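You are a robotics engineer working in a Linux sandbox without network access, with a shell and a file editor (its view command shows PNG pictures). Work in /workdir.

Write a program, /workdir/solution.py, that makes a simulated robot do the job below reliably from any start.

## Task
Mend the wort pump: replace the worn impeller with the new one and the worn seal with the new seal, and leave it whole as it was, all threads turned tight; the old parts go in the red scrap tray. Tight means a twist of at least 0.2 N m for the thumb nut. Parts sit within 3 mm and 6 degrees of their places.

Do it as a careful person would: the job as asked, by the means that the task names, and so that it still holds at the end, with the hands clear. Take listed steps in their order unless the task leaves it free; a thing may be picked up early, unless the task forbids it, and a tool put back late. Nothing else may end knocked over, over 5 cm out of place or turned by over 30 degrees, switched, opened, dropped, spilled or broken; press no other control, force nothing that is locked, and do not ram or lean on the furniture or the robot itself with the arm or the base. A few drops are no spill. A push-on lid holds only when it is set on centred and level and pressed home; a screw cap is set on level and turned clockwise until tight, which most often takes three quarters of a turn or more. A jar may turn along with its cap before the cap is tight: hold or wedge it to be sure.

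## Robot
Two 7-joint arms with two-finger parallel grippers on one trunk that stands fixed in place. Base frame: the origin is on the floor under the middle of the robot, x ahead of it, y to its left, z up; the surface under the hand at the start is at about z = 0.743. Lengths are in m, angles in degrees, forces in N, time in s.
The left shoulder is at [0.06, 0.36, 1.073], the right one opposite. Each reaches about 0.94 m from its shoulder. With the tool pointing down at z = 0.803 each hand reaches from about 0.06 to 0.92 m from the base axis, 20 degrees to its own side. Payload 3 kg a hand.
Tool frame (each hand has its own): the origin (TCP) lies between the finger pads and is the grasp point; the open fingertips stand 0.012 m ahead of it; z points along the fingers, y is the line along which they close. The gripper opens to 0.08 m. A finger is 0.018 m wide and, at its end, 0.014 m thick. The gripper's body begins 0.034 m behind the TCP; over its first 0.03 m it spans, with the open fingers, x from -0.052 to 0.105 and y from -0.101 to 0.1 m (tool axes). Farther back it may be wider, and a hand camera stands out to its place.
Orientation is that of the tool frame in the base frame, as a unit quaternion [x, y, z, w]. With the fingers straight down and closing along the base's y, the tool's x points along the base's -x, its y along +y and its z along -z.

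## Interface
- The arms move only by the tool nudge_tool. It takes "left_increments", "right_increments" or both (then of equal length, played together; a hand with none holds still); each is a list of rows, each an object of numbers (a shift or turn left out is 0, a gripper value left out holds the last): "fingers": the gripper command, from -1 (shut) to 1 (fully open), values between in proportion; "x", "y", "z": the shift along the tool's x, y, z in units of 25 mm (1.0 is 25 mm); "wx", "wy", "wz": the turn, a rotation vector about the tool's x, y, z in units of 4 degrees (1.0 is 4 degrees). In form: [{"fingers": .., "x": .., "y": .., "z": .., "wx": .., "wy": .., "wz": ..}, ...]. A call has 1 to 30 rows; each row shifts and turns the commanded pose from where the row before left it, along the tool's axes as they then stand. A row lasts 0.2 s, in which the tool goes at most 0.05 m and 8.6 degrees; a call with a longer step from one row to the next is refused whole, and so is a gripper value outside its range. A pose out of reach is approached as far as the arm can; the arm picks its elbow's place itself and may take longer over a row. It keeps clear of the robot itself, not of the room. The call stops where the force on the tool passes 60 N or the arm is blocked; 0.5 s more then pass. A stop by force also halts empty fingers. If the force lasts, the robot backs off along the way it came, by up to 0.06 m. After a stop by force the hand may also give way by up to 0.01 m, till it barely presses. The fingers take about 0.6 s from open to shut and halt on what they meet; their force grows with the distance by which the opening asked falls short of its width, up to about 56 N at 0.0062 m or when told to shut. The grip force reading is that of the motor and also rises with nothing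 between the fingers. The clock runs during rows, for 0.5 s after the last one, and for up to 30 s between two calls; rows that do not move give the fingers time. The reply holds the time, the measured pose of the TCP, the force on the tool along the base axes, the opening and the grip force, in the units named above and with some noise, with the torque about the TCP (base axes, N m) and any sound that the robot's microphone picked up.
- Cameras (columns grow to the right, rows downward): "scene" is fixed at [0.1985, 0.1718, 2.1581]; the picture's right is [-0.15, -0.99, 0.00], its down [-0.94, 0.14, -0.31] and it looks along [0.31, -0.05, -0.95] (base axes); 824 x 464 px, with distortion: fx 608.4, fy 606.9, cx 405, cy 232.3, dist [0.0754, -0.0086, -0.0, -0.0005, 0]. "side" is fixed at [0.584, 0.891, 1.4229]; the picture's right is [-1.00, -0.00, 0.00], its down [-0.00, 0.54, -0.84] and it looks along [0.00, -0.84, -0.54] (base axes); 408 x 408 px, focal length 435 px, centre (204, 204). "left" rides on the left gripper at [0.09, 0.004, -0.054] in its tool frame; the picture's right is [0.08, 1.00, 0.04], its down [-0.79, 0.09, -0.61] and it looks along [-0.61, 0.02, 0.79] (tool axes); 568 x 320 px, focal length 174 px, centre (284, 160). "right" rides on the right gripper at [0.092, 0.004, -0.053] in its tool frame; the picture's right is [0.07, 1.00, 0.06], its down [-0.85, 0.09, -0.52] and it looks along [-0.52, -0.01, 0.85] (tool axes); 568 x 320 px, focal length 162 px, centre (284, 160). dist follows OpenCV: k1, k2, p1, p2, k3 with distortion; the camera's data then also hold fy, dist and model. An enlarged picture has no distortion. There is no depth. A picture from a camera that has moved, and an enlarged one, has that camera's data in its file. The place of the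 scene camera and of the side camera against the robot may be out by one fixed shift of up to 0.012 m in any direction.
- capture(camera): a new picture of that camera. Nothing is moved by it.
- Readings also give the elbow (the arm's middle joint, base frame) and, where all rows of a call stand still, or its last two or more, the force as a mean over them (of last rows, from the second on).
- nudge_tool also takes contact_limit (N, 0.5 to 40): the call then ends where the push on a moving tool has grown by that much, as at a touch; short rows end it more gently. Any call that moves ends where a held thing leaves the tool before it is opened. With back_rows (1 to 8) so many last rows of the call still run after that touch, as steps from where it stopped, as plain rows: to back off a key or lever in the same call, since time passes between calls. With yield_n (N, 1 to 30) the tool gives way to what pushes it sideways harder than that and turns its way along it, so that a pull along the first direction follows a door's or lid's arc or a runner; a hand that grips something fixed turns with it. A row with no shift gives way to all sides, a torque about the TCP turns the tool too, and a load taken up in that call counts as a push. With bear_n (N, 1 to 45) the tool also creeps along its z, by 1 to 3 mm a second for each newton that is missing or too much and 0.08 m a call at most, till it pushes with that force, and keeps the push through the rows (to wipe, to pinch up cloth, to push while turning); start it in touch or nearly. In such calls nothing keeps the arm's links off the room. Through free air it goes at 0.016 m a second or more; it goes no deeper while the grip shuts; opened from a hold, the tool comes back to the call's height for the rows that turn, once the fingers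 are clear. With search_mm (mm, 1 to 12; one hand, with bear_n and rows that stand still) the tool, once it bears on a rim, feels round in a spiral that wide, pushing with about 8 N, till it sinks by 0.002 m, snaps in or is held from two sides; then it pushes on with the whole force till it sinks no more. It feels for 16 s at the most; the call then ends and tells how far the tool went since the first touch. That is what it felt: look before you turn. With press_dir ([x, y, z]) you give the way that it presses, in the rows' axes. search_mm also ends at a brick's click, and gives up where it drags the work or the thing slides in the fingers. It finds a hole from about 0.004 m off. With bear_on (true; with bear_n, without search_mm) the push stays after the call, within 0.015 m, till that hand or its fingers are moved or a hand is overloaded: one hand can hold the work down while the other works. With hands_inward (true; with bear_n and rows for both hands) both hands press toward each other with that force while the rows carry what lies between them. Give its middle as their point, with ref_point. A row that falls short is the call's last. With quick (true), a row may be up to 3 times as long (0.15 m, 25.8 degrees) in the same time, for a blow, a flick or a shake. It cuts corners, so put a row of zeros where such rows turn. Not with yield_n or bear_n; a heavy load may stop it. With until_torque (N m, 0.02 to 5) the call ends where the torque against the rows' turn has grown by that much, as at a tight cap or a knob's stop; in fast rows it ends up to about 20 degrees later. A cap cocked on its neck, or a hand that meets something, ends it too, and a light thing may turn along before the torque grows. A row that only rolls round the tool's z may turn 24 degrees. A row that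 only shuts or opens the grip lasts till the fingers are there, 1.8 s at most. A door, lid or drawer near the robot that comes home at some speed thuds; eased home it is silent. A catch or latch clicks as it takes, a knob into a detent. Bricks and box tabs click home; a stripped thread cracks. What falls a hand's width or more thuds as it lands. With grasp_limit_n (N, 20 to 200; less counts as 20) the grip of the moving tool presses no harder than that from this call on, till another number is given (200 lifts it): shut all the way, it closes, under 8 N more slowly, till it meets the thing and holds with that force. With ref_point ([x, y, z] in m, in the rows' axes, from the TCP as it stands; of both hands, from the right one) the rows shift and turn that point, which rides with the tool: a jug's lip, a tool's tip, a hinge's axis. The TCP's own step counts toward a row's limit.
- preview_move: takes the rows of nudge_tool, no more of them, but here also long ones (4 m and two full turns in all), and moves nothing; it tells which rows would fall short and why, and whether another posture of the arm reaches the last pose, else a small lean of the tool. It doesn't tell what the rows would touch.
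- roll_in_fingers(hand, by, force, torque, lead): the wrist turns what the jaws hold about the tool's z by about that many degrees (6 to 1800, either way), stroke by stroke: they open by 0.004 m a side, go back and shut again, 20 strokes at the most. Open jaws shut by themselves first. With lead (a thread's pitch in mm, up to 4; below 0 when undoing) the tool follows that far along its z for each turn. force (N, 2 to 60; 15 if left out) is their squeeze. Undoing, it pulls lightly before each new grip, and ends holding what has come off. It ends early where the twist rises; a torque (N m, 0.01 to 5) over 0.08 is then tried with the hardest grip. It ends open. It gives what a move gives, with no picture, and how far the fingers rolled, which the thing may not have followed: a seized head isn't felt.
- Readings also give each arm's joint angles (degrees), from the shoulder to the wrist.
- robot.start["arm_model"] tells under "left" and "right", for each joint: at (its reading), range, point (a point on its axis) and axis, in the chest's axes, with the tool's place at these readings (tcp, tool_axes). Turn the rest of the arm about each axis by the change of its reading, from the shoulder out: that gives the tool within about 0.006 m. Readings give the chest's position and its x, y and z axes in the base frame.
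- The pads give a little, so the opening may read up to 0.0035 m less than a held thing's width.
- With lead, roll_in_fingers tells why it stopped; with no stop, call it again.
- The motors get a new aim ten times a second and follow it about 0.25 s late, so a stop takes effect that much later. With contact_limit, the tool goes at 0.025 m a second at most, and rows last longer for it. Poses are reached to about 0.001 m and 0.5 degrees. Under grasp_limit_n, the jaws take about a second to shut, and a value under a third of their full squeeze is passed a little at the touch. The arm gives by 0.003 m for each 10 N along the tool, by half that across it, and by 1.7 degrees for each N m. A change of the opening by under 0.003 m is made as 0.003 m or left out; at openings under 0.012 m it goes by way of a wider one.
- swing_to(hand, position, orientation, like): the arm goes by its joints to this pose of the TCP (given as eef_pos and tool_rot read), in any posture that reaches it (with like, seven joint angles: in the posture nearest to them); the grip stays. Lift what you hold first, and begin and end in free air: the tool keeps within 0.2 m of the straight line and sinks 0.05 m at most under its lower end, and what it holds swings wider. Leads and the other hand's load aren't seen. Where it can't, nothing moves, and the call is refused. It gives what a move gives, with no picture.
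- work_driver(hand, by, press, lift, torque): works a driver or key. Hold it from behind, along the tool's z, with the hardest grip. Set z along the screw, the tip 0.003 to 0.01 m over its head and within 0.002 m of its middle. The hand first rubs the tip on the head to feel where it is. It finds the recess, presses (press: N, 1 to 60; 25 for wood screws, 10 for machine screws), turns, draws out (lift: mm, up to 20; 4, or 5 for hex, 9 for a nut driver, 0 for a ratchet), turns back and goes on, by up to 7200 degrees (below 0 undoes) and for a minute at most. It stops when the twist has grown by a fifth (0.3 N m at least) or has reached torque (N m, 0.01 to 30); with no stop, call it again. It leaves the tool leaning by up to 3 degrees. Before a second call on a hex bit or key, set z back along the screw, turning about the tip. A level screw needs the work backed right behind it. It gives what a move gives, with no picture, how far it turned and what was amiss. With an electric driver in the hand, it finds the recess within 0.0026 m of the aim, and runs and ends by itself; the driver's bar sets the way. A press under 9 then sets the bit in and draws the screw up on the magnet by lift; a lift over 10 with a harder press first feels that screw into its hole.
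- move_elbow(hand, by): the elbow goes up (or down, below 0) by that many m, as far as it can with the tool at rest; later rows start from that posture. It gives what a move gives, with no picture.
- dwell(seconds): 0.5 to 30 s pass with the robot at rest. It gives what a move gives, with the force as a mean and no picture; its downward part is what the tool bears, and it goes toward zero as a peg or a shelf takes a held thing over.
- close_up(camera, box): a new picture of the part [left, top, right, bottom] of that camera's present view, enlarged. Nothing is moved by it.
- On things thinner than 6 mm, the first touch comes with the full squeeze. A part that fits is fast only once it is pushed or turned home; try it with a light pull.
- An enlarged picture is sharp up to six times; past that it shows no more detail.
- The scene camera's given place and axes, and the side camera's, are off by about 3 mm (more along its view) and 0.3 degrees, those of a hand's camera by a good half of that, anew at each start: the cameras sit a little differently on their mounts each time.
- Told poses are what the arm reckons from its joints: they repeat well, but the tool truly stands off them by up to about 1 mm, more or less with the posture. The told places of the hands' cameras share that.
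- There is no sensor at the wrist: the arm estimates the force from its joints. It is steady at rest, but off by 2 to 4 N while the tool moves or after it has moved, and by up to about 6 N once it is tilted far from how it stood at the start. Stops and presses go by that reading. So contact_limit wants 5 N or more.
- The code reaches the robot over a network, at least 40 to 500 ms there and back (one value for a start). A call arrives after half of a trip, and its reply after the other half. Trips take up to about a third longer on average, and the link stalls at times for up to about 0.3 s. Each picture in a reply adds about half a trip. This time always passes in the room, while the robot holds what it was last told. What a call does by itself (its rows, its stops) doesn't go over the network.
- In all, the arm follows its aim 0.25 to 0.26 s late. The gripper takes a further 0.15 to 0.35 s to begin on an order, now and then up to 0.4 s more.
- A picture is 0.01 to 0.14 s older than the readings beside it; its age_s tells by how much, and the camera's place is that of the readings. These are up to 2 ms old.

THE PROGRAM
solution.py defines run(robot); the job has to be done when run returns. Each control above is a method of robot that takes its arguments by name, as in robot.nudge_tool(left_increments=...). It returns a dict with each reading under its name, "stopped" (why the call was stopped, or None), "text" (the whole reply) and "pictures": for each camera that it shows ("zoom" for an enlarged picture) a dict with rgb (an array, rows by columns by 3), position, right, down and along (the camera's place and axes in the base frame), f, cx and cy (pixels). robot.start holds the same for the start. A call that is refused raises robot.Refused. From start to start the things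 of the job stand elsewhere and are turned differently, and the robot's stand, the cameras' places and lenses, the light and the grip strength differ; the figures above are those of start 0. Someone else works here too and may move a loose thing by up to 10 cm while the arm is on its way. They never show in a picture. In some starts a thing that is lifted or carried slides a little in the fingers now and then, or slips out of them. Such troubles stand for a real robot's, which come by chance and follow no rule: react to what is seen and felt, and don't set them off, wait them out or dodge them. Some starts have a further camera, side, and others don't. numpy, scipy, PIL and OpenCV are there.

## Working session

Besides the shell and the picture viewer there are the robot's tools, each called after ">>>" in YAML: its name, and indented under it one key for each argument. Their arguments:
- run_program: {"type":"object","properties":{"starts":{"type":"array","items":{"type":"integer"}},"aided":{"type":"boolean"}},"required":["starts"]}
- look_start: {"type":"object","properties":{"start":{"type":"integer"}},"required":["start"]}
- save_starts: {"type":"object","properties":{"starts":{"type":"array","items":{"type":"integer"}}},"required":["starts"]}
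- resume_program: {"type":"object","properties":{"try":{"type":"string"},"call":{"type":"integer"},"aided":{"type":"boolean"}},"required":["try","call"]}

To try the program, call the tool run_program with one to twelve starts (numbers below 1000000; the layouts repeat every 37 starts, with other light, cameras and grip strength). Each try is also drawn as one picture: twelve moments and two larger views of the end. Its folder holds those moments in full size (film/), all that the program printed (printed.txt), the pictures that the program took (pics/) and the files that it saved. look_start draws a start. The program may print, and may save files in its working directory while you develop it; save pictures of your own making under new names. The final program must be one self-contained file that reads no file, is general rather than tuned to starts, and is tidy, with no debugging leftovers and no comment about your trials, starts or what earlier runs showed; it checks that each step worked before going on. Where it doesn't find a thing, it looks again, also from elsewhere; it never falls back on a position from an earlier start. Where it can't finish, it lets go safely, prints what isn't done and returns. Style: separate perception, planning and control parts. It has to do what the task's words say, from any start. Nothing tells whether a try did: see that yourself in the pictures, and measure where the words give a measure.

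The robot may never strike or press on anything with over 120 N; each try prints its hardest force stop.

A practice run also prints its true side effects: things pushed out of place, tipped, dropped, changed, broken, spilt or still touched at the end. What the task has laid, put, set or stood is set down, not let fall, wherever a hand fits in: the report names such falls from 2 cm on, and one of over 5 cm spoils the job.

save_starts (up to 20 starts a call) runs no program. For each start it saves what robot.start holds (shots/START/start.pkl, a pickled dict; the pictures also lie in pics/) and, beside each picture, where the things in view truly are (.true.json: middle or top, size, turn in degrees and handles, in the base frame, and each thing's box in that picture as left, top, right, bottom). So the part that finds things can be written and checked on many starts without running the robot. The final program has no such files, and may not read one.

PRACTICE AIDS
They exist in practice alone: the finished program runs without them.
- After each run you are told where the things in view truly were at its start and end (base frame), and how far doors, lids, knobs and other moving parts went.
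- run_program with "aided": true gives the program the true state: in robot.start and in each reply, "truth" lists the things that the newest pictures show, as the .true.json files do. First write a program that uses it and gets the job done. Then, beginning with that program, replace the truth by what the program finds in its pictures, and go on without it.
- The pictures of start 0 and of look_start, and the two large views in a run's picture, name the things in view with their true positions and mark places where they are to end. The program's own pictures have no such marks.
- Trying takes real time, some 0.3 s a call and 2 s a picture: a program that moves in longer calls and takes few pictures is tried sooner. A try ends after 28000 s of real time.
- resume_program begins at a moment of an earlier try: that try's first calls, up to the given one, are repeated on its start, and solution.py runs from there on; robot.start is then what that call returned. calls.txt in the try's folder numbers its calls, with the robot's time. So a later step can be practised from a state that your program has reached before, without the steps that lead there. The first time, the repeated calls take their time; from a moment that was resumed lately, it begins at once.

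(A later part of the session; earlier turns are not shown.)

```bash
cd /workdir && cat src/1_head.py src/3_plan.py
```

```text
"""Mend the wort pump: new impeller and seal in, worn ones in the scrap tray, cover back on and nuts tight.

After the model of the work come four parts: perception (pictures to places), planning (places to hand poses),
control (hand poses to robot calls) and the job, which strings them together and checks each step.
Lengths are in m and angles in degrees, in the robot's base frame.
"""
from collections import namedtuple
from functools import cached_property, partial
from itertools import permutations, product

import cv2
import numpy as np
from scipy import ndimage
from scipy.optimize import least_squares
from scipy.spatial.transform import Rotation

# ======================================================================================================
# Model
# ======================================================================================================

# The pump at scale 1; the scale is measured. *_Z are heights over the table.
PLATE_SIDE, PLATE_R, PLATE_Z, FLANGE_R, FLANGE_Z = 0.144, 0.09, 0.005, 0.063, 0.1295
SEAT_Z, SPIGOT_R, SPIGOT_Z, PIN_Z = 0.1343, 0.0247, 0.143, 0.156
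STUD_CIRCLE, STUD_ANGLES, STUD_Z = 0.05145, np.array([180, 65, -65]), 0.160
BETWEEN_STUDS = np.array([22, 32, 43, 90, 137, 148, 158])
IMPELLER_Z, COVER_Z, INLET_R, BORE_R, LUG_R = 0.157, 0.2058, 0.0115, 0.0083, 0.0092
NUT_SEATED_Z, NUT_ENTERED_Z, PITCH = 0.1886, 0.195, 0.001

# Each kind of part at scale 1: its size, how wide it is between the fingers and how far below its top it is taken.
Kind = namedtuple('Kind', 'radius height top_radius foot_radius grip_width grip_depth')
NUT = Kind(0.0136, 0.0412, 0.0136, 0.0075, 0.026, 0.002)
COVER = Kind(0.073, 0.0665, 0.0127, 0.039, 0.023, 0.0152)
IMPELLER = Kind(0.0226, 0.0433, 0.0226, 0.0161, 0.044, -0.001)
SEAL = Kind(0.030, 0.005, 0.030, 0.030, 0.005, -0.0078)
# The tilts in which each kind comes to rest: upright, on its side and on its head.
LYING = 77.5
TILTS = {NUT: (0, LYING, 180), IMPELLER: (0, LYING, 180), COVER: (0, 106, 117), SEAL: (0,)}

# The surroundings, which do not scale.
ROUGH_TABLE_Z = 0.743
WORK_MIDDLE, WORK_REACH = (0.68, 0.0), (0.48, 0.85)       # the part of the room ahead that is looked at
REST_H, TRAY_FLOOR, TRAY_H = 0.016, 0.004, 0.033

FINGERTIP = 0.012      # how far the fingertips stand ahead of the TCP
SIDES = ('left', 'right')
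UP = np.array([0.0, 0.0, 1.0])

# A hand pose: the TCP, the turn about the vertical and the lean about the fingers' closing line.
Pose = namedtuple('Pose', 'pos yaw lean')
# Where a part belongs on the pump: the middle of its top and its yaw.
Seat = namedtuple('Seat', 'top yaw')
# The scrap tray: the middle of its floor, the heading of its long side and its size.
Tray = namedtuple('Tray', 'middle yaw length width')


class Trouble(Exception):
    """A step did not work."""


class Refusal(Trouble):
    """The robot refused a call."""


class Missing(Trouble):
    """A part was looked for everywhere in vain."""


class Pump:
    """The fixed body of the pump: the foot of its axis, its scale and the heading of the cover's outlet."""

    def __init__(self, foot, scale, outlet):
        self.foot, self.scale, self.outlet = foot, scale, outlet

    def axis(self, height):
        return self.foot + height * self.scale * UP

    def studs(self, height):
        return self.axis(height) + STUD_CIRCLE * self.scale * heading(self.outlet + STUD_ANGLES)

    def carries(self, part):
        return bool(apart(part.top, self.foot) < FLANGE_R * self.scale and part.top[2] > self.axis(FLANGE_Z)[2])

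    def between_studs(self, angle):
        """The nearest direction to this one in which fingers on either side of the axis clear the studs."""
        return angle + min(wrap(self.outlet + BETWEEN_STUDS - angle, 180), key=abs)


class Part:
    """A loose part as last known: the middle of its top, and its own axes, of which the last points up when it stands."""

    def __init__(self, name, kind, scale, seat=None, fitted=False):
        self.name, self.kind, self.scale = name, kind, scale
        self.radius, self.height, self.top_radius, self.foot_radius, self.grip_width, self.grip_depth = scale * np.array(kind)
        self.seat = seat
        self.top, self.axes = (seat.top, about_z(seat.yaw)) if seat else (None, np.eye(3))
        self.fitted = fitted        # whether it is on the pump
        self.felt = fitted          # whether its place is known better than one picture can tell
        self.lost = False           # whether it has to be searched for

    foot = property(lambda self: self.top - self.height * self.axes[:, 2])
    middle = property(lambda self: (self.top + self.foot) / 2)
    yaw = property(lambda self: bearing(self.axes[:, 0]))
    tilt = property(lambda self: tilt_of(self.axes))
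    worn = property(lambda self: self.name.startswith('worn'))
    fallen = property(lambda self: self.kind is not SEAL and self.tilt > 45)

    def rise(self, tilt):
        """How high the middle of its top is over its lowest point, at this tilt."""
        tilt = np.radians(tilt)
        return max(self.height * np.cos(tilt) + self.foot_radius * np.sin(tilt), self.top_radius * np.sin(tilt))


def heading(angle):
    """Level unit vectors at these angles from the x axis."""
    angle = np.radians(angle)
    return np.stack([np.cos(angle), np.sin(angle), np.zeros_like(angle)], axis=-1)


def bearing(vector):
    return float(np.degrees(np.arctan2(vector[1], vector[0])))


def wrap(angle, period=360):
    return (angle + period / 2) % period - period / 2


def unit(vectors):
    return vectors / np.linalg.norm(vectors, axis=-1, keepdims=True)


def at(point, z):
    """The point at height z over or under this one."""
    return np.array([point[0], point[1], z])


def apart(a, b):
    """Level distance."""
    return np.linalg.norm(np.asarray(a)[..., :2] - np.asarray(b)[..., :2], axis=-1)


def about_z(angle):
    return np.column_stack([heading(float(angle)), heading(angle + 90.0), UP])


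def about(axis, angle):
    return Rotation.from_rotvec(angle * axis, degrees=True).as_matrix()


def tilt_of(axes):
    return np.degrees(np.arccos(np.clip(axes[2, 2], -1, 1)))


def lean_of(tool):
    return np.degrees(np.arcsin(-tool[2, 0]))


def tool_axes(pose):
    return Rotation.from_euler('ZY', [pose.yaw, -pose.lean], degrees=True).as_matrix() @ np.diag([-1.0, 1.0, -1.0])


def shifted(pose, by):
    return pose._replace(pos=pose.pos + by)


def raised(pose, by):
    return shifted(pose, by * UP)


def turn_between(a, b):
    return np.hypot(a.yaw - b.yaw, a.lean - b.lean)


def line(start, end, step, turn):
    """Evenly spaced poses after start, up to end, no more than step and turn apart."""
    count = max(np.linalg.norm(end.pos - start.pos) / step, turn_between(start, end) / turn)
    shares = np.linspace(0, 1, int(np.ceil(max(count, 1))) + 1)[1:]
    return [Pose(*(a + (b - a) * share for a, b in zip(start, end))) for share in shares]


# ======================================================================================================
# Planning
# ======================================================================================================

UPPER_ARM, FOREARM, ARM_FOLDED, ARM_SPAN, WRIST_BACK, WRIST_ASIDE = 0.327, 0.393, 0.225, 0.713, 0.207, 0.088
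WRIST_BENT_BACK = -28       # as far as the sixth joint is used
YAW_RANGE = {'left': (-190, 100), 'right': (-100, 190)}     # from the bearing of the hand off its shoulder
LEAN_RANGE = (-62, 32)      # with a standing part on the table; above 0 the hand's camera goes down
LOW_LEANS = (-45, 20)       # the same with a flat or fallen one
GRIP_LEANS = (0, 12, -12, 16, 20, -22, 26, 32, -32, 42, -42, -52, -60)

# The hand as balls (x, y, z, radius) in its tool frame: palm, its back, plug, camera with its bracket, and neck.
HAND_BALLS = np.array([(x, y, -0.052, 0.018) for x in (-0.008, 0.008) for y in np.linspace(-0.084, 0.084, 9)]
                      + [(0, y, z, 0.026) for y in (-0.08, -0.05, 0.05, 0.08) for z in (-0.08, -0.13)]
                      + [(-0.042, y, -0.058, 0.014) for y in (-0.005, 0.012)]
                      + [(0.089, 0, -0.062, 0.027), (0.05, 0, -0.085, 0.02), (0, 0, -0.13, 0.055), (0, 0, -0.2, 0.06)])
# One shut finger: the face of its tip, its pad and its root.
FINGER_BALLS = np.array([(x, y, 0.0105, 0.0015) for x in np.linspace(-0.008, 0.008, 5) for y in np.linspace(0.001, 0.013, 4)]
                        + [(0, 0.009, -0.004, 0.009), (0, 0.016, -0.022, 0.012)])
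# The standing cover as posts (x, y, top, radius), from the middle of its top: inlet, drum, lugs and outlet.
COVER_POSTS = np.array([(0, 0, 0, INLET_R), (0, 0, -0.035, 0.032), (0, 0, -0.055, FLANGE_R), (0.06, 0, -0.043, 0.013)])
LONG_WAY = 0.12         # from this distance on an empty hand is swung by the joints, and may stray and sink

Grip = namedtuple('Grip', 'reach pose room')
Strokes = namedtuple('Strokes', 'reach lean low high')


class Bench:
    """What is known of the table and the things on it. Obstacles are posts: upright cylinders (x, y, top, radius)."""

    def __init__(self, pump, tray, parts, spots, clutter):
        self.pump, self.tray, self.parts = pump, tray, parts
        self.spots = spots          # places on the table, well inside its edges
        self.clutter = clutter      # posts of the things that are no part of the job

    @property
    def table_z(self):
        return self.pump.foot[2]

    def adopt(self, part):
        """Count a part that was mapped as clutter among the parts. A seal's rest stays, as a place to keep off."""
        self.parts.append(part)
        self.clutter = self.clutter[apart(self.clutter, part.top) > part.radius + 0.042]
        if part.kind is SEAL:
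            self.clutter = np.vstack([self.clutter, (*at(part.top, self.table_z), 0.055)])

    def shun(self, place, radius):
        """Nothing is to be put down here again."""
        self.spots = self.spots[apart(self.spots, place) > radius]

    def move_tray(self, tray):
        """What lies in the tray goes along with it."""
        turn = about_z(tray.yaw - self.tray.yaw)
        for part in self.parts:
            if self.in_tray(part.middle) and part.foot[2] < self.table_z + TRAY_H:
                part.top, part.axes = tray.middle + turn @ (part.top - self.tray.middle), turn @ part.axes
        self.tray = tray

    def floor_z(self, point):
        """The height of the pump's base plate, the tray's floor or the table, whichever is at this point."""
        if np.abs((point - self.pump.foot) @ about_z(self.pump.outlet))[:2].max() < PLATE_SIDE / 2 * self.pump.scale:
            return self.pump.axis(PLATE_Z)[2]
        return self.tray.middle[2] if self.in_tray(point) else self.table_z

    def in_tray(self, point, margin=0.0):
        inside = np.abs((point - self.tray.middle) @ about_z(self.tray.yaw))[:2] + margin
        return bool(np.all(inside < [self.tray.length / 2, self.tray.width / 2]))

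    def posts(self, *without):
        pump, tray = self.pump, self.tray
        posts = [(*pump.axis(top), radius * pump.scale)
                 for top, radius in ((PLATE_Z, PLATE_R), (FLANGE_Z, FLANGE_R), (SPIGOT_Z, SPIGOT_R))]
        posts += [(*top, 0.003) for top in (pump.axis(PIN_Z), *pump.studs(STUD_Z))]
        along, across = (tray.length / 2 - 0.003) * heading(tray.yaw), (tray.width / 2 - 0.003) * heading(tray.yaw + 90)
        for wall, run in ((along, across), (-along, across), (across, along), (-across, along)):
            posts += [(*at(tray.middle + wall + share * run, self.table_z + TRAY_H), 0.004)
                      for share in np.linspace(-1, 1, 15)]
        for part in self.parts:
            if part not in without and part.kind is COVER and not part.fallen:
                posts += [(*part.top + part.axes @ top, radius) for *top, radius in COVER_POSTS * part.scale]
            elif part not in without:
                posts += [(*end + radius * np.sin(np.radians(part.tilt)) * UP, radius)
                          for end, radius in ((part.top, part.radius), (part.foot, part.foot_radius))]
        return np.vstack([posts, self.clutter])


class Hold:
    """How a part sits in a hand: its top and axes in the tool frame, and the hand's lean for setting it down.

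    That is upright if the hand can lean so far, else on its side; the cover rocks upright from halfway there.
    Fallen scrap, and what is held by its ends, stays as it is.
    """

    def __init__(self, part, pos, tool, seen=None):
        self.part, self.top, self.axes = part, (part.top - pos) @ tool, tool.T @ part.axes
        self.seen = seen        # the top and axes as the hand's camera sees them
        lean = wrap(np.degrees(np.arctan2(-self.axes[0, 2], -self.axes[2, 2])) + 60) - 60
        if part.fallen and (part.worn or abs(self.axes[1, 2]) > 0.7):
            self.lean = lean_of(tool)
        elif part.fallen and part.kind is COVER:
            self.lean = np.clip(lean, *LOW_LEANS)
        elif part.fallen and not LEAN_RANGE[0] - 8 < lean < LEAN_RANGE[1] + 8:
            self.lean = np.clip(lean - np.sign(lean) * LYING, *LOW_LEANS)
        else:
            self.lean = np.clip(lean, *(LOW_LEANS if part.kind is SEAL else LEAN_RANGE)) * (abs(lean) > 1.5)
        set_down = tool_axes(Pose(pos, 0.0, self.lean)) @ self.axes
        self.turn = bearing(set_down[:, 0])      # the part's yaw less the hand's
        self.tilt = tilt_of(set_down)
        self.depth = part.rise(self.tilt)

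    def pose_for(self, top, yaw):
        """The hand pose with this yaw that holds the part upright with its top there."""
        pose = Pose(top, yaw, self.lean)
        return shifted(pose, -tool_axes(pose) @ self.top)

    def placed(self, pos, tool):
        """The part's top and axes with the hand there."""
        return pos + tool @ self.top, tool @ self.axes

    def balls(self, pose):
        """Balls round the part's lower rim."""
        top, axes = self.placed(pose.pos, tool_axes(pose))
        rim = (self.part.radius - 0.005) * heading(np.arange(0, 360, 30)) - (self.part.height - 0.005) * UP
        return np.column_stack([top + rim @ axes.T, np.full(len(rim), 0.005)])


class Reach:
    """Where one arm can go and what room it takes."""

    def __init__(self, side, shoulder):
        self.side, self.shoulder, self.table_z = side, shoulder, ROUGH_TABLE_Z

    def wrist(self, pose):
        along = tool_axes(pose)[:, 2]
        neck = pose.pos - WRIST_BACK * along
        inward = self.shoulder - neck
        return neck + WRIST_ASIDE * unit(inward - (inward @ along) * along)

    def _arm_angles(self, pose):
        """With the elbow up: the arm's bearing and the slopes of upper arm and forearm."""
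        offset = self.wrist(pose) - self.shoulder
        length = np.clip(np.linalg.norm(offset), ARM_FOLDED, ARM_SPAN)
        slope = np.arctan2(offset[2], np.hypot(*offset[:2]))
        bends = [np.arccos((near ** 2 + length ** 2 - far ** 2) / (2 * near * length))
                 for near, far in ((UPPER_ARM, FOREARM), (FOREARM, UPPER_ARM))]
< truncated lines 326-335 >
...arm not twisted."""
        turn, upper, fore = self._arm_angles(pose)
        upper, fore, mirror = np.degrees(upper), np.degrees(fore), np.sign(self.shoulder[1])
        outward = pose.lean * np.cos(np.radians(pose.yaw - turn))
        return [-mirror * turn, 75 - upper, 0, upper - fore + 27, 0, fore + 78 - outward, mirror * (pose.yaw - turn)]

    def slack(self, pose):
        """How much farther the arm could stretch."""
        return ARM_SPAN - np.linalg.norm(self.wrist(pose) - self.shoulder)

    def allows(self, pose):
        """Whether the pose is in reach, with the hand's body clear of the table and of the other arm's shoulder."""
        tool = tool_axes(pose)
        lowest = pose.pos[2] + (HAND_BALLS[:, :3] @ tool[2] - HAND_BALLS[:, 3]).min()
        return (0 <= self.slack(pose) < ARM_SPAN - ARM_FOLDED and self.posture(pose)[5] > WRIST_BENT_BACK
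                and lowest > self.table_z + 0.006 and apart(pose.pos - 0.3 * tool[:, 2], self.shoulder * [1, -1, 1]) > 0.23)

    def yaws(self, point, period, phase=0.0):
        """The yaws, whole periods from phase, that the wrist can take at this point."""
        low, high = bearing(point - self.shoulder) + np.array(YAW_RANGE[self.side])
        return np.arange(low + (phase - low) % period, high, period)

    def strain(self, pose):
        """From 0 with the wrist in the middle of its turn to 1 at either end."""
        low, high = YAW_RANGE[self.side]
        return abs(2 * (pose.yaw - bearing(pose.pos - self.shoulder)) - low - high) / (high - low)

    def nearest(self, pose):
        """The pose drawn level toward the shoulder until it is in reach."""
        return shifted(pose, 1.15 * min(self.slack(pose), 0) * heading(bearing(pose.pos - self.shoulder)))

    def balls(self, pose, opening=None, hold=None):
        """The hand and forearm as balls in the base frame; with the fingers if an opening is given, and with the load.

        Near the wrist, the forearm bulges toward the other arm.
        """
        local, tool = HAND_BALLS, tool_axes(pose)
        if opening is not None:
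            finger = FINGER_BALLS + [0, opening / 2, 0, 0]
            local = np.vstack([local, finger, finger * [1, -1, 1, 1]])
        elbow, wrist = self._elbow_and_wrist(pose)
        forearm = np.linspace(wrist, elbow - 0.06 * UP, 7)
        bulge = forearm[:3] + 0.08 * np.sign(self.shoulder[1]) * unit(np.cross(tool[:, 2], pose.pos - wrist))
        balls = [np.column_stack([pose.pos + local[:, :3] @ tool.T, local[:, 3]]), [(*point, 0.06) for point in (*bulge, *forearm)]]
        return np.vstack(balls + ([hold.balls(pose)] if hold else []))

    def rest(self):
        """A pose beside the work, out of the scene camera's way."""
        return Pose(self.shoulder + [0.22, 0.24 * np.sign(self.shoulder[1]), 0.05], 0.0, 0.0)


def gap(balls, posts):
    """The least distance between any ball and any post; below 0 where they overlap."""
    out = apart(balls[:, None], posts) - posts[:, 3]
    up = balls[:, None, 2] - posts[:, 2]
    distance = np.where((out > 0) & (up > 0), np.hypot(out, up), np.maximum(out, up))
    return float((distance - balls[:, None, 3]).min())


def best_pose(reach, poses, posts, opening, hold=None, cost=None, least=0.002):
    """Of the poses in reach and at least so clear of the posts, the one with fair room and least cost; else None."""
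    cost = cost or reach.strain
    rated = [(gap(reach.balls(pose, opening, hold), posts), cost(pose), pose) for pose in poses if reach.allows(pose)]
    rated = [(min(room, 0.02) - 0.01 * price, pose) for room, price, pose in rated if room > least and price < np.inf]
    return max(rated, key=lambda entry: entry[0])[1] if rated else None


def plan_path(reach, start, goal, bench, hold=None):
    """The corners of a way up, across and down that clears everything. A load is carried as low as it can be."""
    def corners(z):
        return [raised(pose, max(z - pose.pos[2], 0)) for pose in (start, goal)] + [goal]

    posts, distance = bench.posts(hold and hold.part), apart(start.pos, goal.pos)
    hang = max(FINGERTIP, hold.depth + hold.top[2] if hold else 0)
    near = apart(np.linspace(start.pos, goal.pos, 12)[:, None], posts).min(axis=0) < 0.3
    safe = posts[near, 2].max(initial=bench.table_z + 0.05) + hang + 0.07
    if distance < 0.005 and abs(start.yaw - goal.yaw) + abs(start.lean - goal.lean) < 5:
        return corners(max(start.pos[2], goal.pos[2]))
    if hold or distance < LONG_WAY:
        margin = 0.015 if distance < LONG_WAY else 0.025
        for z in np.arange(max(start.pos[2], goal.pos[2]), safe, 0.01):
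            up, over, _ = corners(z)
            if all(gap(reach.balls(pose, 0.06, hold), posts) > margin for pose in [up] + line(up, over, 0.02, 12)):
                return corners(z)
    return corners(safe)


def touch_pose(reach, point, lean):
    """The pose, facing away from the shoulder, in which the lowest part of the fingertips is at this point."""
    pose = Pose(point, bearing(point - reach.shoulder), lean)
    return shifted(pose, -tool_axes(pose) @ (0.008 * np.sign(lean), 0, FINGERTIP))


def least_lean(reach, points, spare=0.0):
    """The least lean with which the fingertips reach all these points, with so much to spare."""
    return next((lean for lean in range(0, 20, 4) if all(reach.slack(touch_pose(reach, point, lean)) > spare for point in points)), 20)


def opening_for(part):
    if part.kind is COVER:
        return part.grip_width + 0.018
    return max(part.grip_width, part.fallen * part.height) + (0.018 if part.kind is NUT else 0.015)


def width_in(grip, part):
    """How wide the part is between the fingers in this grip."""
    if not part.fallen:
        return part.grip_width
    if part.kind is COVER:
        return 2 * LUG_R * part.scale
    if part.tilt > 150:
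        return 2 * part.foot_radius
    return part.height if abs(tool_axes(grip)[:, 1] @ part.axes[:, 2]) > 0.7 else part.grip_width


def wall_grip(seal, yaw, quarter, lean):
    """The pose with the seal's wall between the fingertips, on the side a quarter turn from the hand's yaw."""
    out = unit(np.cross(seal.axes[:, 2], heading(yaw + quarter - 90)))
    return Pose(seal.top + (seal.radius - seal.grip_width / 2) * out - seal.grip_depth * UP, yaw, lean)


def grip_poses(reach, part, lean):
    """The ways to take a part: a seal by its wall, an impeller by two vane tips or aslant by its disc, the others by the top.

    One that lies on its side is taken across its head or by its ends, one that stands on its head by its foot,
    and a fallen cover by its highest lug.
    """
    point = part.top - part.grip_depth * UP
    if part.kind is SEAL:
        return [wall_grip(part, yaw, quarter, lean) for yaw in reach.yaws(point, 15) for quarter in (-90, 90)]
    if not part.fallen:
        if part.kind is IMPELLER and (part.fitted or not lean):
            return [Pose(point, yaw, lean) for yaw in reach.yaws(point, 60, part.yaw + 90)]
        return [Pose(point - 0.005 * (part.kind is IMPELLER) * UP, yaw, lean) for yaw in reach.yaws(point, 15, part.yaw)]
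    head, way = part.top - 0.008 * part.axes[:, 2], bearing(part.axes[:, 2])
    if part.kind is COVER:
        lugs = part.foot + part.scale * (STUD_CIRCLE * heading(STUD_ANGLES) + 0.004 * UP) @ part.axes.T
        holds = [(lugs[lugs[:, 2].argmax()] - 0.006 * UP, 180, way)]
    elif part.tilt > 150:
        holds = [(part.foot - 0.008 * UP, 15, 0)]
    else:
        holds = [(head, 180, way), (at(part.middle, head[2]), 180, way + 90)]
    poses = [Pose(point, yaw, lean) for point, period, phase in holds for yaw in reach.yaws(point, period, phase)]
    return [shifted(pose, -0.0055 * tool_axes(pose)[:, 2]) for pose in poses]


def plan_grip(reaches, part, bench, lean, cost, failed):
    """Which arm takes a part, and how; else None.

    If it can be: unlike the grips that failed, so that a fallen part can be turned up, with room to spare,
    with this lean and by the first arm.
    """
    posts, tilts = bench.posts(part), [35 if part.kind is COVER else part.tilt - 65] * int(part.fallen) + [np.inf]
    wishes = [*product((failed, []), tilts, (0.007, 0.002, -0.002)), *product((failed, []), tilts, [-0.01])]
    leans = sorted({lean, *GRIP_LEANS}, key=lambda other: abs(other - lean))
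    for (shunned, tilt, least), lean, reach in product(wishes, leans, reaches):
        poses = [pose for pose in grip_poses(reach, part, lean)
                 if Hold(part, pose.pos, tool_axes(pose)).tilt < tilt and all(turn_between(pose, bad) > 25 for bad in shunned)]
        pose = best_pose(reach, poses, posts, opening_for(part), cost=None if part.fallen else cost, least=least)
        if pose:
            return Grip(reach, pose, least)
    return None


def amend_grip(grip, part, bench):
    """The pose most like the planned one, now that the part has been seen from near; else None."""
    reach, planned, room = grip
    return best_pose(reach, grip_poses(reach, part, planned.lean), bench.posts(part), opening_for(part), least=min(room - 0.001, -0.003),
                     cost=lambda pose: abs(pose.yaw - planned.yaw) / 20 + apart(pose.pos, planned.pos) / 0.01)


def plan_perched_grip(reach, seal, bench):
    """The pose and opening for taking a seal that lies askew on the pump, with only its wall between the fingers; else None."""
    posts = bench.posts(seal)
    for opening, deeper in product((opening_for(seal), 0.013), (0.0025, 0.001, -0.0005)):
        poses = [raised(wall_grip(seal, yaw, quarter, 0.0), -deeper) for yaw in reach.yaws(seal.top, 3) for quarter in (-90, 90)]
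        poses = [pose for pose in poses if gap(reach.balls(pose, seal.grip_width), posts) > 0.001]
        pose = best_pose(reach, poses, posts, opening, cost=lambda pose: 0.1 * reach.strain(pose), least=0.001)
        if pose:
            return pose, opening
    return None


def plan_spots(reaches, part, bench):
    """Roomy places on the table, near the pump, where all these arms can easily take the part; the best first.

    The way there should not lead over another loose part.
    """
    posts = bench.posts(part)
    room = (apart(bench.spots[:, None], posts) - posts[:, 3] - 0.04 * (posts[:, 2] > bench.table_z + 0.08)).min(axis=1)
    distance = np.array([apart(bench.spots, reach.shoulder) for reach in reaches])
    slack = np.minimum(ARM_SPAN + WRIST_ASIDE - 0.01 - distance, distance - 0.28).min(axis=0)
    merit = np.minimum(room - part.radius, 0.075) + 0.5 * np.minimum(slack, 0.1) - 0.15 * apart(bench.spots, bench.pump.foot)
    ways = np.linspace(bench.pump.foot, bench.spots, 15)
    merit -= 0.02 * sum(apart(ways, other.middle).min(axis=0) < part.radius + other.radius + 0.01
                        for other in bench.parts if other is not part and not other.fitted)
    fit = (room > part.radius + 0.015) & (slack > 0.04)
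    return [at(spot, bench.table_z) for spot in bench.spots[fit][distinct_best(merit[fit], bench.spots[fit], 6, 0.04)]]


def plan_set_down(reach, hold, yaw, places, bench):
    """The hand pose that stands the held part on one of these places, with little turning from this yaw; else None.

    A part that has yet to be turned up is laid a quarter turn round, to offer other grips.
    """
    turn = 90 if hold.tilt > 45 and not hold.part.worn else 0
    poses = [hold.pose_for(place + hold.depth * UP, turned) for place in places for turned in reach.yaws(place, 15, yaw)]
    return best_pose(reach, poses, bench.posts(hold.part), opening_for(hold.part), hold, least=0.005,
                     cost=lambda pose: abs(abs(pose.yaw - yaw) - turn) / 360 + 0.3 * reach.strain(pose))


def tray_places(reach, part, tray):
    """Places in the near half of the tray and in the far half.

    If the arm has to stretch for the far ones, they are drawn nearer and kept for the impeller, which is held higher up.
    """
    away = heading(tray.yaw) * np.copysign(1, heading(tray.yaw) @ (tray.middle - reach.shoulder))
    near, far = (tray.middle + along * tray.length * away for along in (-0.22, 0.22))
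    draw = np.clip(-reach.slack(Pose(far, 0.0, 0.0)), 0, 0.018)
    halves = [far - draw * away] if draw and part.kind is IMPELLER else [near, far - draw * away]
    return [half + across * heading(tray.yaw + 90) for half in halves for across in (0, -0.009, 0.009)]


def plan_search(part, bench, changes, reach=0.13):
    """Patches (middle, reach) of the level surfaces on which a part may be, from where it was last known outward.

    Returns the likely ones, which are there and at changes in the picture that no other part accounts for,
    and those that cover the whole table.
    """
    def on_table(middles, half):
        return [(middle, half) for middle in middles if np.abs(bench.spots - middle).max(axis=1).min() < half + 0.1]

    others = [other for other in bench.parts if other is not part and not other.lost]
    likely = on_table([at(place, bench.table_z) for place in changes
                       if all(apart(place, other.middle) > other.radius - 0.005 for other in others)], 0.04)
    likely += on_table([at(part.middle, bench.table_z)] if part.lost else [], 0.08)
    every = on_table(at(part.top, bench.table_z) + box_of_shifts((0.55, 0.8, 0), 2 * reach), reach + 0.01)
    if part.lost and apart(part.top, bench.pump.foot) < reach:
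        every += [(part.seat.top - part.height * UP, 0.01), (bench.pump.axis(FLANGE_Z), FLANGE_R)]
    return [sorted(patches, key=lambda patch: np.linalg.norm(patch[0] - part.foot)) for patches in (likely, every)]


def plan_lookout(reach, place, bench):
    """A pose high over the place, with the hand's camera on the side away from the pump."""
    posts = bench.posts()
    point = reach.shoulder + max(apart(place, reach.shoulder), 0.28) * heading(bearing(place - reach.shoulder))
    point = at(point, posts[apart(posts, point) < 0.25, 2].max(initial=bench.table_z + 0.15) + 0.08)
    yaw = min(reach.yaws(point, 15)[2:-2], key=lambda yaw: abs(wrap(yaw - bearing(bench.pump.foot - place))))
    return reach.nearest(Pose(point, yaw, 0.0))


def plan_strokes(reaches, top, posts, leans=(0, 4, -4, 7, -7, 10, -10, 13, -13, 16, -16)):
    """The arm, its lean, and the lowest and highest yaw for turning a nut whose top is here."""
    options = []
    for lean, reach in product(leans, reaches):
        yaws = reach.yaws(top, 5)
        runs, count = ndimage.label([reach.slack(Pose(top + 0.02 * UP, yaw, lean)) >= 0
                                     and gap(reach.balls(Pose(top, yaw, lean)), posts) > 0.005 for yaw in yaws])
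        spans = [yaws[runs == run + 1] for run in range(count)]
        options += [(np.ptp(span) - 5 * abs(lean), Strokes(reach, lean, span[0], span[-1])) for span in spans if len(span) > 9]
        if any(merit > 170 for merit, _ in options):
            break
    if not options:
        raise Trouble('a nut is out of reach')
    return max(options, key=lambda option: option[0])[1]
```

```bash
cd /workdir && cat src/5_handling.py
```

```text
# ======================================================================================================
# The job
# ======================================================================================================

# The share of a part's outline that must show: where the part is expected, anywhere else, and to need no further look.
SEEN, FOUND, SURE = 0.5, 0.65, 0.75
HOVER = 0.06                # how far above a grip the hand looks at the part
TRIES = 5


def attempt(action, *arguments):
    """Returns what went wrong, or None. A picture that nothing can be fitted to counts as a setback too."""
    try:
        action(*arguments)
    except (Trouble, ValueError, IndexError) as setback:
        print(f'Setback: {setback}.')
        return setback
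    return None


def gather(looks):
    """The sightings of one look after another, until one is beyond doubt."""
    sightings = []
    for look in looks:
        sightings += look
        if any(sighting.support > SURE for sighting in look):
            break
    return sightings


class Handler:
    """Finds, takes, carries and sets down parts with either hand. One hand works at a time; the other rests."""

    def __init__(self, robot):
        link = Link(robot)
        self.arms = {side: Arm(link, side) for side in SIDES}
        self.cameras = {side: Camera(link, side, arm) for side, arm in self.arms.items()}
        self.scene = Camera(link, 'scene')
        self.bench = None
        self.overview = None    # the scene camera's view of the table as it was at first
        self.balked = None      # the held part, if it met something where it was to be set down
        self.mirages = []       # the tops of sightings that did not bear a nearer look

    @property
    def fitter(self):
        """The arm that works on the pump."""
        return self.nearest_arm(self.bench.pump.studs(0))

    def reaches(self, first):
        return [first.reach] + [arm.reach for arm in self.arms.values() if arm is not first]

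    def nearest_arm(self, points):
        return min(self.arms.values(), key=lambda arm: apart(points, arm.reach.shoulder).max())

    def rest(self, but=None):
        for arm in self.arms.values():
            if arm is not but and apart(arm.pos, arm.reach.rest().pos) > 0.03:
                arm.travel(*plan_path(arm.reach, arm.aim, arm.reach.rest(), self.bench))

    def go(self, arm, goal, opening=None):
        self.rest(but=arm)
        arm.travel(*plan_path(arm.reach, arm.aim, goal, self.bench, arm.hold), opening)

    def can_carry(self, arm, goal):
        """A steep lean may bring a joint to its end: then the robot is asked."""
        return abs(goal.lean) < 25 or arm.can_fly(plan_path(arm.reach, arm.aim, raised(goal, HOVER), self.bench, arm.hold) + [goal])

    # ---- Looking

    def calibrate(self):
        """Draw both hands back and see by their fingers how their cameras sit."""
        for side, arm in self.arms.items():
            camera, rest = self.cameras[side], arm.reach.rest()
            for yaw in (0, 40, -40):
                arm.fly([rest._replace(yaw=yaw)], 0.08)
                error = camera_error(camera.close(arm.pos, 0.036))
                if error is not None:
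                    camera.error = camera.error + error
                    break

    def survey(self):
        """Find the pump, the tray and the room on the table. Returns the tops of the nuts."""
        for guess in pump_candidates(self.scene.whole()):
            view = self.scene.close(guess.axis(0.17), 0.1)
            found = measure_pump([view], guess, 0.008, 0)
            if found:
                break
        else:
            raise Trouble('the pump was not seen')
        rough = found[0]
        self.map_bench(rough)
        self.bench.parts = [Part('cover', COVER, rough.scale, Seat(rough.axis(COVER_Z + 0.02), 0.0))]
        arm, views = self.fitter, []
        for yaw in sorted(arm.reach.yaws(rough.foot, 120, rough.outlet + 60), reverse=arm.side == 'left'):
            self.go(arm, Pose(rough.axis(COVER_Z) + 0.07 * UP, yaw, 0.0), 0.08)
            views.append(self.cameras[arm.side].close(rough.axis(NUT_SEATED_Z), 0.065))
        found = measure_pump(views, rough, 0.028, 0.028)
        if not found:
            raise Trouble('the pump could not be measured')
        seen, knobs = found
        lean = least_lean(arm.reach, [seen.axis(COVER_Z)])
        top_z = self.feel_height(arm, [seen.axis(COVER_Z)], lean)
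        spots = plan_spots([arm.reach], Part('fingers', NUT, 1), self.bench)
        table_z = self.feel_height(arm, [at(spot, seen.foot[2]) for spot in spots], lean)
        pump = Pump(at(seen.foot, table_z), (top_z - table_z) / COVER_Z, seen.outlet)
        self.scene.error = self.scene.error + fixed_camera_error(view, rough, pump)
        self.map_bench(pump)
        return knobs + pump.axis(COVER_Z) - seen.axis(COVER_Z)

    def map_bench(self, pump):
        self.rest()
        self.overview = self.scene.whole()
        views = [self.overview] + [view for camera in self.cameras.values() for view in (camera.first, camera.whole())
                                   if view.shows(table_round(pump)).mean() > 0.2]
        tray = next(filter(None, (find_tray(view, pump) for view in views)), None)
        if not tray:
            raise Trouble('the scrap tray was not seen')
        floor = box_of_shifts((tray.length / 2 - 0.01, tray.width / 2 - 0.01, 0), 0.02) @ about_z(tray.yaw).T
        known = [(*point, 0.005) for point in tray.middle + floor + TRAY_H * UP]
        for arm in self.arms.values():
            arm.reach.table_z = pump.foot[2]
        self.bench = Bench(pump, tray, [], *map_table(views, pump, known + [(*pump.axis(COVER_Z), PLATE_R * pump.scale)]))

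    def feel_height(self, arm, points, lean):
        """The height of a surface, felt with the fingertips at one of these points where it was seen."""
        for point in points:
            pose = touch_pose(arm.reach, point, lean)
            self.go(arm, raised(pose, 0.04), 0.012)
            if not arm.creep(raised(pose, 0.008)):
                arm.touch(raised(pose, -0.012))
            if not arm.push(0.004) and abs(arm.pos[2] - pose.pos[2]) < 0.008:
                return point[2] + arm.pos[2] - pose.pos[2]
        raise Trouble('nothing was felt where a surface was seen')

    def unclaimed(self, part, sightings):
        """The fair sightings over the table that are not of another part of the same kind."""
        others = [other for other in self.bench.parts if other is not part and other.kind is part.kind and not other.lost]
        return [seen for seen in sightings if seen.support > SEEN and apart(self.bench.spots, seen.top).min() < 0.15
                and all(apart(seen.top - part.height / 2 * seen.axes[:, 2], other.middle) > part.radius for other in others)]

    def accept(self, part, sightings):
        """Put the part where it was best seen. Returns whether it was seen at all."""
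        if sightings:
            part.top, part.axes, _ = max(sightings, key=lambda sighting: sighting.support)
            part.felt = part.lost = False
            part.fitted = part.kind is not NUT and self.bench.pump.carries(part)
        return bool(sightings)

    def glimpse(self, arm, part):
        """Sightings of a part from the hand that hovers over it. To count as newly fallen, it must be well seen."""
        view = self.cameras[arm.side].close(part.middle, part.radius + 0.03)
        if part.kind is SEAL:
            return self.unclaimed(part, find_ring(view, part, part.top, self.bench.table_z + np.array([0, TRAY_FLOOR, REST_H])))
        tilts = sorted(TILTS[part.kind], key=lambda tilt: abs(tilt - part.tilt))
        place = at(part.middle, part.top[2] - part.rise(tilts[0]))
        finders = [partial(find_resting, tilt=tilt, place=place, reach=0.025) for tilt in tilts]
        sightings = gather(self.unclaimed(part, find(view, part)) for find in ([finders[0], find_drawn] if part.fitted else finders))
        return [seen for seen in sightings if seen.support > FOUND or tilt_of(seen.axes) < part.tilt + 30]

    def look_on_pump(self, part):
        """See how a part lies on the pump, from further sides if need be. Returns whether it is there."""
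        def look_from(yaw):
            self.go(arm, Pose(above, yaw, 0.0), 0.08)
            return self.glimpse(arm, part)

        arm, above = self.fitter, part.seat.top + (HOVER + FINGERTIP) * UP
        yaws = sorted(arm.reach.yaws(above, 90, arm.aim.yaw), key=lambda yaw: abs(yaw - arm.aim.yaw))
        return self.accept(part, gather(map(look_from, yaws)))

    def confirm(self, arm, part, learn=False):
        """Sight a part; where its place was known by touch and it is seen near there, that place stands.

        With learn, the difference is put down to the camera.
        """
        top, axes, felt = part.top, part.axes, part.felt
        if not self.accept(part, self.glimpse(arm, part)):
            return False
        if felt and np.linalg.norm(top - part.top) < (0.005 if learn else 0.002):
            if learn:
                self.cameras[arm.side].learn(top - part.top)
            part.top, part.felt = top, True
            if part.kind is NUT or np.abs(axes - part.axes).max() < 0.025:
                part.axes = axes
        return True

    def search(self, part):
        """Look for a part: in its seat if it was lost near there, where the scene has changed, and then all over."""
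        last = part.top, part.axes
        if part.lost and apart(part.top, part.seat.top) < 0.06 and not self.doubt(part.seat.top):
            part.top, part.axes = part.seat.top, about_z(part.seat.yaw)
            if self.look_on_pump(part):
                return
        part.top, part.axes = last
        self.rest()
        changes = find_changes(self.overview, self.scene.whole(), self.bench.table_z + 0.025) if part.lost else []
        likely, every = plan_search(part, self.bench, changes)
        passes = ((likely, False), (likely[:4], True), (every, False), (every, True))
        for patches, from_hands in passes if len(self.mirages) < 3 * TRIES else ():
            looks = (self.scan(self.camera_over(place, from_hands), part, place, reach) for place, reach in patches)
            if self.accept(part, [sighting for sighting in gather(looks) if sighting.support > FOUND]):
                return
        raise Missing(f'the {part.name} was not found')

    def doubt(self, top):
        return 0.1 * sum(np.linalg.norm(top - mirage) < 0.01 for mirage in self.mirages)

    def camera_over(self, place, from_hands):
        """Get a free view of the place, for the scene camera or for that of the nearer hand. Returns the camera."""
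        if not from_hands:
            self.rest()
            return self.scene
        arm = self.nearest_arm(place)
        self.go(arm, plan_lookout(arm.reach, place, self.bench), 0.08)
        return self.cameras[arm.side]

    def scan(self, camera, part, place, reach):
        """Sightings of a part on one patch. A seal is put half way between its floor and the height of its rest."""
        def on_its_floor(seen):
            rise = max(self.bench.floor_z(seen.top) - place[2], REST_H / 2 * (part.kind is SEAL))
            top = view.at_height(seen.top, seen.top[2] + rise)
            return Sighting(top, seen.axes, credit(view, part, seen, self.bench.pump) - self.doubt(top))

        view = camera.close(place, max(reach, 0.12) + max(part.radius, part.height))
        return gather(self.unclaimed(part, map(on_its_floor, find_resting(view, part, tilt, place, reach)))
                      for tilt in (TILTS[part.kind] if reach < 0.1 or apart(place, part.top) < 0.3 else (0,)))

    def gauge(self, arm):
        """See how the held part sits, and follow what it has slid since the last look. Seen end on, its swing does not show."""
        part, before = arm.hold.part, arm.hold.seen
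        view = self.cameras[arm.side].close(part.middle, part.radius + 0.02)
        vague = part.fallen or (part.worn and part.kind is IMPELLER)
        for sunk, least in ((0, SURE if vague else SEEN), (0.016, SURE if vague else FOUND)):
            top, axes, support = find_held(view, part, part.top - sunk * UP, part.axes)[0]
            if support > least:
                break
        else:
            arm.shut()
            return
        if part.kind is SEAL:
            part.top, part.axes = top, axes
        elif before:
            sight, shift = unit(top - view.place), top - arm.pos - arm.axes @ before[0]
            swing = np.eye(3) if abs(sight @ part.axes[:, 2]) > 0.93 else axes @ (arm.axes @ before[1]).T
            if np.linalg.norm(np.cross(shift, sight)) < 0.0008 and np.linalg.norm(swing[:2, 2]) < 0.03:
                return
            part.top, part.axes = part.top + shift, swing @ part.axes
        arm.hold = Hold(part, arm.pos, arm.axes, ((top - arm.pos) @ arm.axes, arm.axes.T @ axes))

    def check_tray(self, arm):
        """Look at the tray from the hand that holds a part over it. Returns whether it is seen in its place."""
        bench = self.bench
        tray = find_tray_again(self.cameras[arm.side].whole(), bench.pump, bench.tray)
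        if tray and apart(tray.middle, bench.tray.middle) < 0.012 and abs(tray.yaw - bench.tray.yaw) < 8:
            return True
        if not tray:
            self.park(arm, [arm.reach])
            self.rest()
            tray = find_tray_again(self.scene.whole(), bench.pump, bench.tray)
        if not tray:
            raise Trouble('the scrap tray was not seen')
        bench.move_tray(tray)
        return False

    # ---- Moving parts

    def hover(self, arm, part, grip):
        """Bring the open hand over a grip. Where it may not have room, it feels its way down."""
        above, cramped = raised(grip.pose, HOVER), grip.room < 0
        self.go(arm, raised(above, 0.12 * cramped), opening_for(part))
        if cramped and arm.creep(above):
            arm.move(raised(arm.aim, 0.03))
            raise Trouble(f'there is no room over the {part.name}')

    def grasp(self, arm, part, grip):
        """Go down to the grip and shut. Returns whether the part is held; if not, the hand is open above it again."""
        above, width = arm.aim, width_in(grip, part)
        arm.move(raised(grip, HOVER - 0.012))
        arm.creep(grip)
        if arm.pos[2] < grip.pos[2] + 0.003 and abs(arm.shut() - width) < 0.0015 + 0.06 * width:
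            if part.kind is not SEAL:
                part.top = part.top + arm.centred(part.middle) - part.middle
            arm.hold = Hold(part, arm.pos, arm.axes)
            self.gauge(arm)
            return True
        arm.open(opening_for(part))
        arm.move(above)
        return False

    def seize(self, part, first, lean=0, cost=None):
        """Grip a part where it stands, with this arm if that can. Returns the arm that holds it."""
        misses, failed = 0, []
        for _ in range(2 * TRIES):
            grip, planned = plan_grip(self.reaches(first), part, self.bench, lean, cost, failed), part.top
            arm = grip and self.arms[grip.reach.side]
            if grip and misses < 2 and attempt(self.hover, arm, part, grip):
                misses, failed = misses + 1, failed + [grip.pose]
            elif not grip or misses == 2 or not (self.confirm(arm, part) or part.fitted and not part.fallen):
                self.mirages.append(planned)
                part.lost, misses, failed = True, 0, failed + [grip.pose] if grip else []
                self.search(part)
            elif np.linalg.norm(planned - part.top) < 0.015:
                pose = amend_grip(grip, part, self.bench)
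                if pose and self.grasp(arm, part, pose):
                    return arm
                misses, failed = misses + 1, failed + [grip.pose]
        raise Trouble(f'the {part.name} could not be gripped')

    def bring(self, part, arm, lean=0, cost=None):
        """Get a part into this hand with about this lean, if need be by way of a place that is handier."""
        for _ in range(TRIES):
            taker = self.seize(part, arm, lean, cost)
            if taker is arm and abs(arm.hold.lean - lean) + arm.hold.tilt * (part.kind is not SEAL) < 8:
                return
            self.park(taker, [taker.reach, arm.reach])
        raise Trouble(f'the {part.name} could not be got into the {arm.side} hand')

    def let_go(self, arm, opening=None):
        """Stop pressing, open and rise."""
        opening = opening or opening_for(arm.hold.part)
        arm.ease()
        arm.open(opening)
        arm.fly([raised(arm.aim, 0.005), raised(arm.aim, 0.015), raised(arm.aim, HOVER)])

    def set_down(self, arm, pose):
        """Stand the held part where this pose was to put it, and see that it is there.

        A part that meets the table early in a second place hangs lower than was thought; so does a cover held by a lug.
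        """
        part = arm.hold.part
        foot = arm.hold.placed(pose.pos, tool_axes(pose))[0] - arm.hold.depth * UP
        self.gauge(arm)
        pose = arm.hold.pose_for(foot + arm.hold.depth * UP, pose.yaw)
        arm.move(raised(pose, 0.03))
        if not arm.creep(raised(pose, 0.012)):
            arm.touch(raised(pose, -0.04))
        elif not (part is self.balked or part.kind is COVER and arm.hold.tilt > 15):
            self.balked = part
            self.bench.shun(foot, part.radius + 0.02)
            raise Trouble(f'something is in the way of the {part.name}')
        self.balked = None
        self.let_go(arm)
        part.top = at(part.middle if part.fallen else part.foot, foot[2] + part.height)
        part.axes, part.felt = about_z(part.yaw), part.kind in (NUT, COVER)
        if not (self.confirm(arm, part, learn=abs(arm.aim.lean) < 18) or part.kind is SEAL and self.wipe_off(arm, part)):
            part.lost = True
            self.search(part)

    def wipe_off(self, arm, seal):
        """A seal that is not seen where it was let go may cling to a pad. Returns whether it is there afterwards."""
        arm.move(raised(arm.aim, 0.015 - HOVER))
        arm.touch(raised(arm.aim, -0.025))
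        arm.push(0.003)
        arm.open(opening_for(seal) + 0.01)
        self.let_go(arm, opening_for(seal))
        return self.confirm(arm, seal)

    def park(self, arm, reaches):
        """Stand the held part on the table where these arms can take it, and not where it has just been."""
        self.bench.shun(arm.hold.part.middle, 0.025)
        for spot in plan_spots(reaches, arm.hold.part, self.bench):
            pose = plan_set_down(arm.reach, arm.hold, arm.aim.yaw, [spot], self.bench)
            if pose and self.can_carry(arm, pose):
                try:
                    self.go(arm, raised(pose, HOVER))
                except Trouble:
                    self.bench.shun(spot, 0.07 if arm.hold else 0.0)
                    raise
                return self.set_down(arm, pose)
        raise Trouble(f'no room to put the {arm.hold.part.name} down')

    def free_hands(self):
        """Get the hands empty and clear of the work. A part may not have sat in the hand as was thought."""
        for arm in self.arms.values():
            if apart(arm.pos, arm.reach.rest().pos) > 0.03 or arm.hold:
                arm.take_aim()
                part = arm.hold and arm.hold.part
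                if part and not part.fitted:
                    arm.move(arm.reach.nearest(raised(arm.aim, HOVER)), step=0.004)
                    self.park(arm, [arm.reach])
                    part.felt = False
                else:
                    self.let_go(arm, min(arm.width + 0.008, 0.08))

    def lower_loads(self):
        """As a last resort, leave what is still held on whatever is under it."""
        for arm in self.arms.values():
            if arm.hold:
                arm.touch(arm.aim._replace(pos=at(arm.aim.pos, self.bench.table_z)))
                self.let_go(arm)

    def recover(self):
        """After a mishap: free the hands, search for what is lost, and take a nut that has fallen on the pump off it."""
        self.free_hands()
        for part in self.bench.parts if self.bench else []:
            if part.lost:
                self.search(part)
            if part.kind is NUT and not part.fitted and self.bench.pump.carries(part):
                arm = self.seize(part, self.fitter)
                self.park(arm, [arm.reach])

    def scrap(self, part):
        """Put a part into the tray, from the hand that holds it or from the table."""
        for _ in range(2 * TRIES):
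            nearest = self.nearest_arm(self.bench.tray.middle)
            places = tray_places(nearest.reach, part, self.bench.tray)
            arm = next((arm for arm in self.arms.values() if arm.hold), None)
            if not arm and self.bench.in_tray(part.middle, part.radius):
                return
            arm = arm or self.seize(part, nearest, least_lean(nearest.reach, places[:1], 0.008))
            pose = plan_set_down(arm.reach, arm.hold, arm.aim.yaw, places, self.bench)
            if not (pose and self.can_carry(arm, pose)):
                self.park(arm, [arm.reach, nearest.reach])
                continue
            self.go(arm, raised(pose, HOVER))
            if self.check_tray(arm):
                self.set_down(arm, pose)
        raise Trouble(f'the {part.name} did not get into the tray')
```

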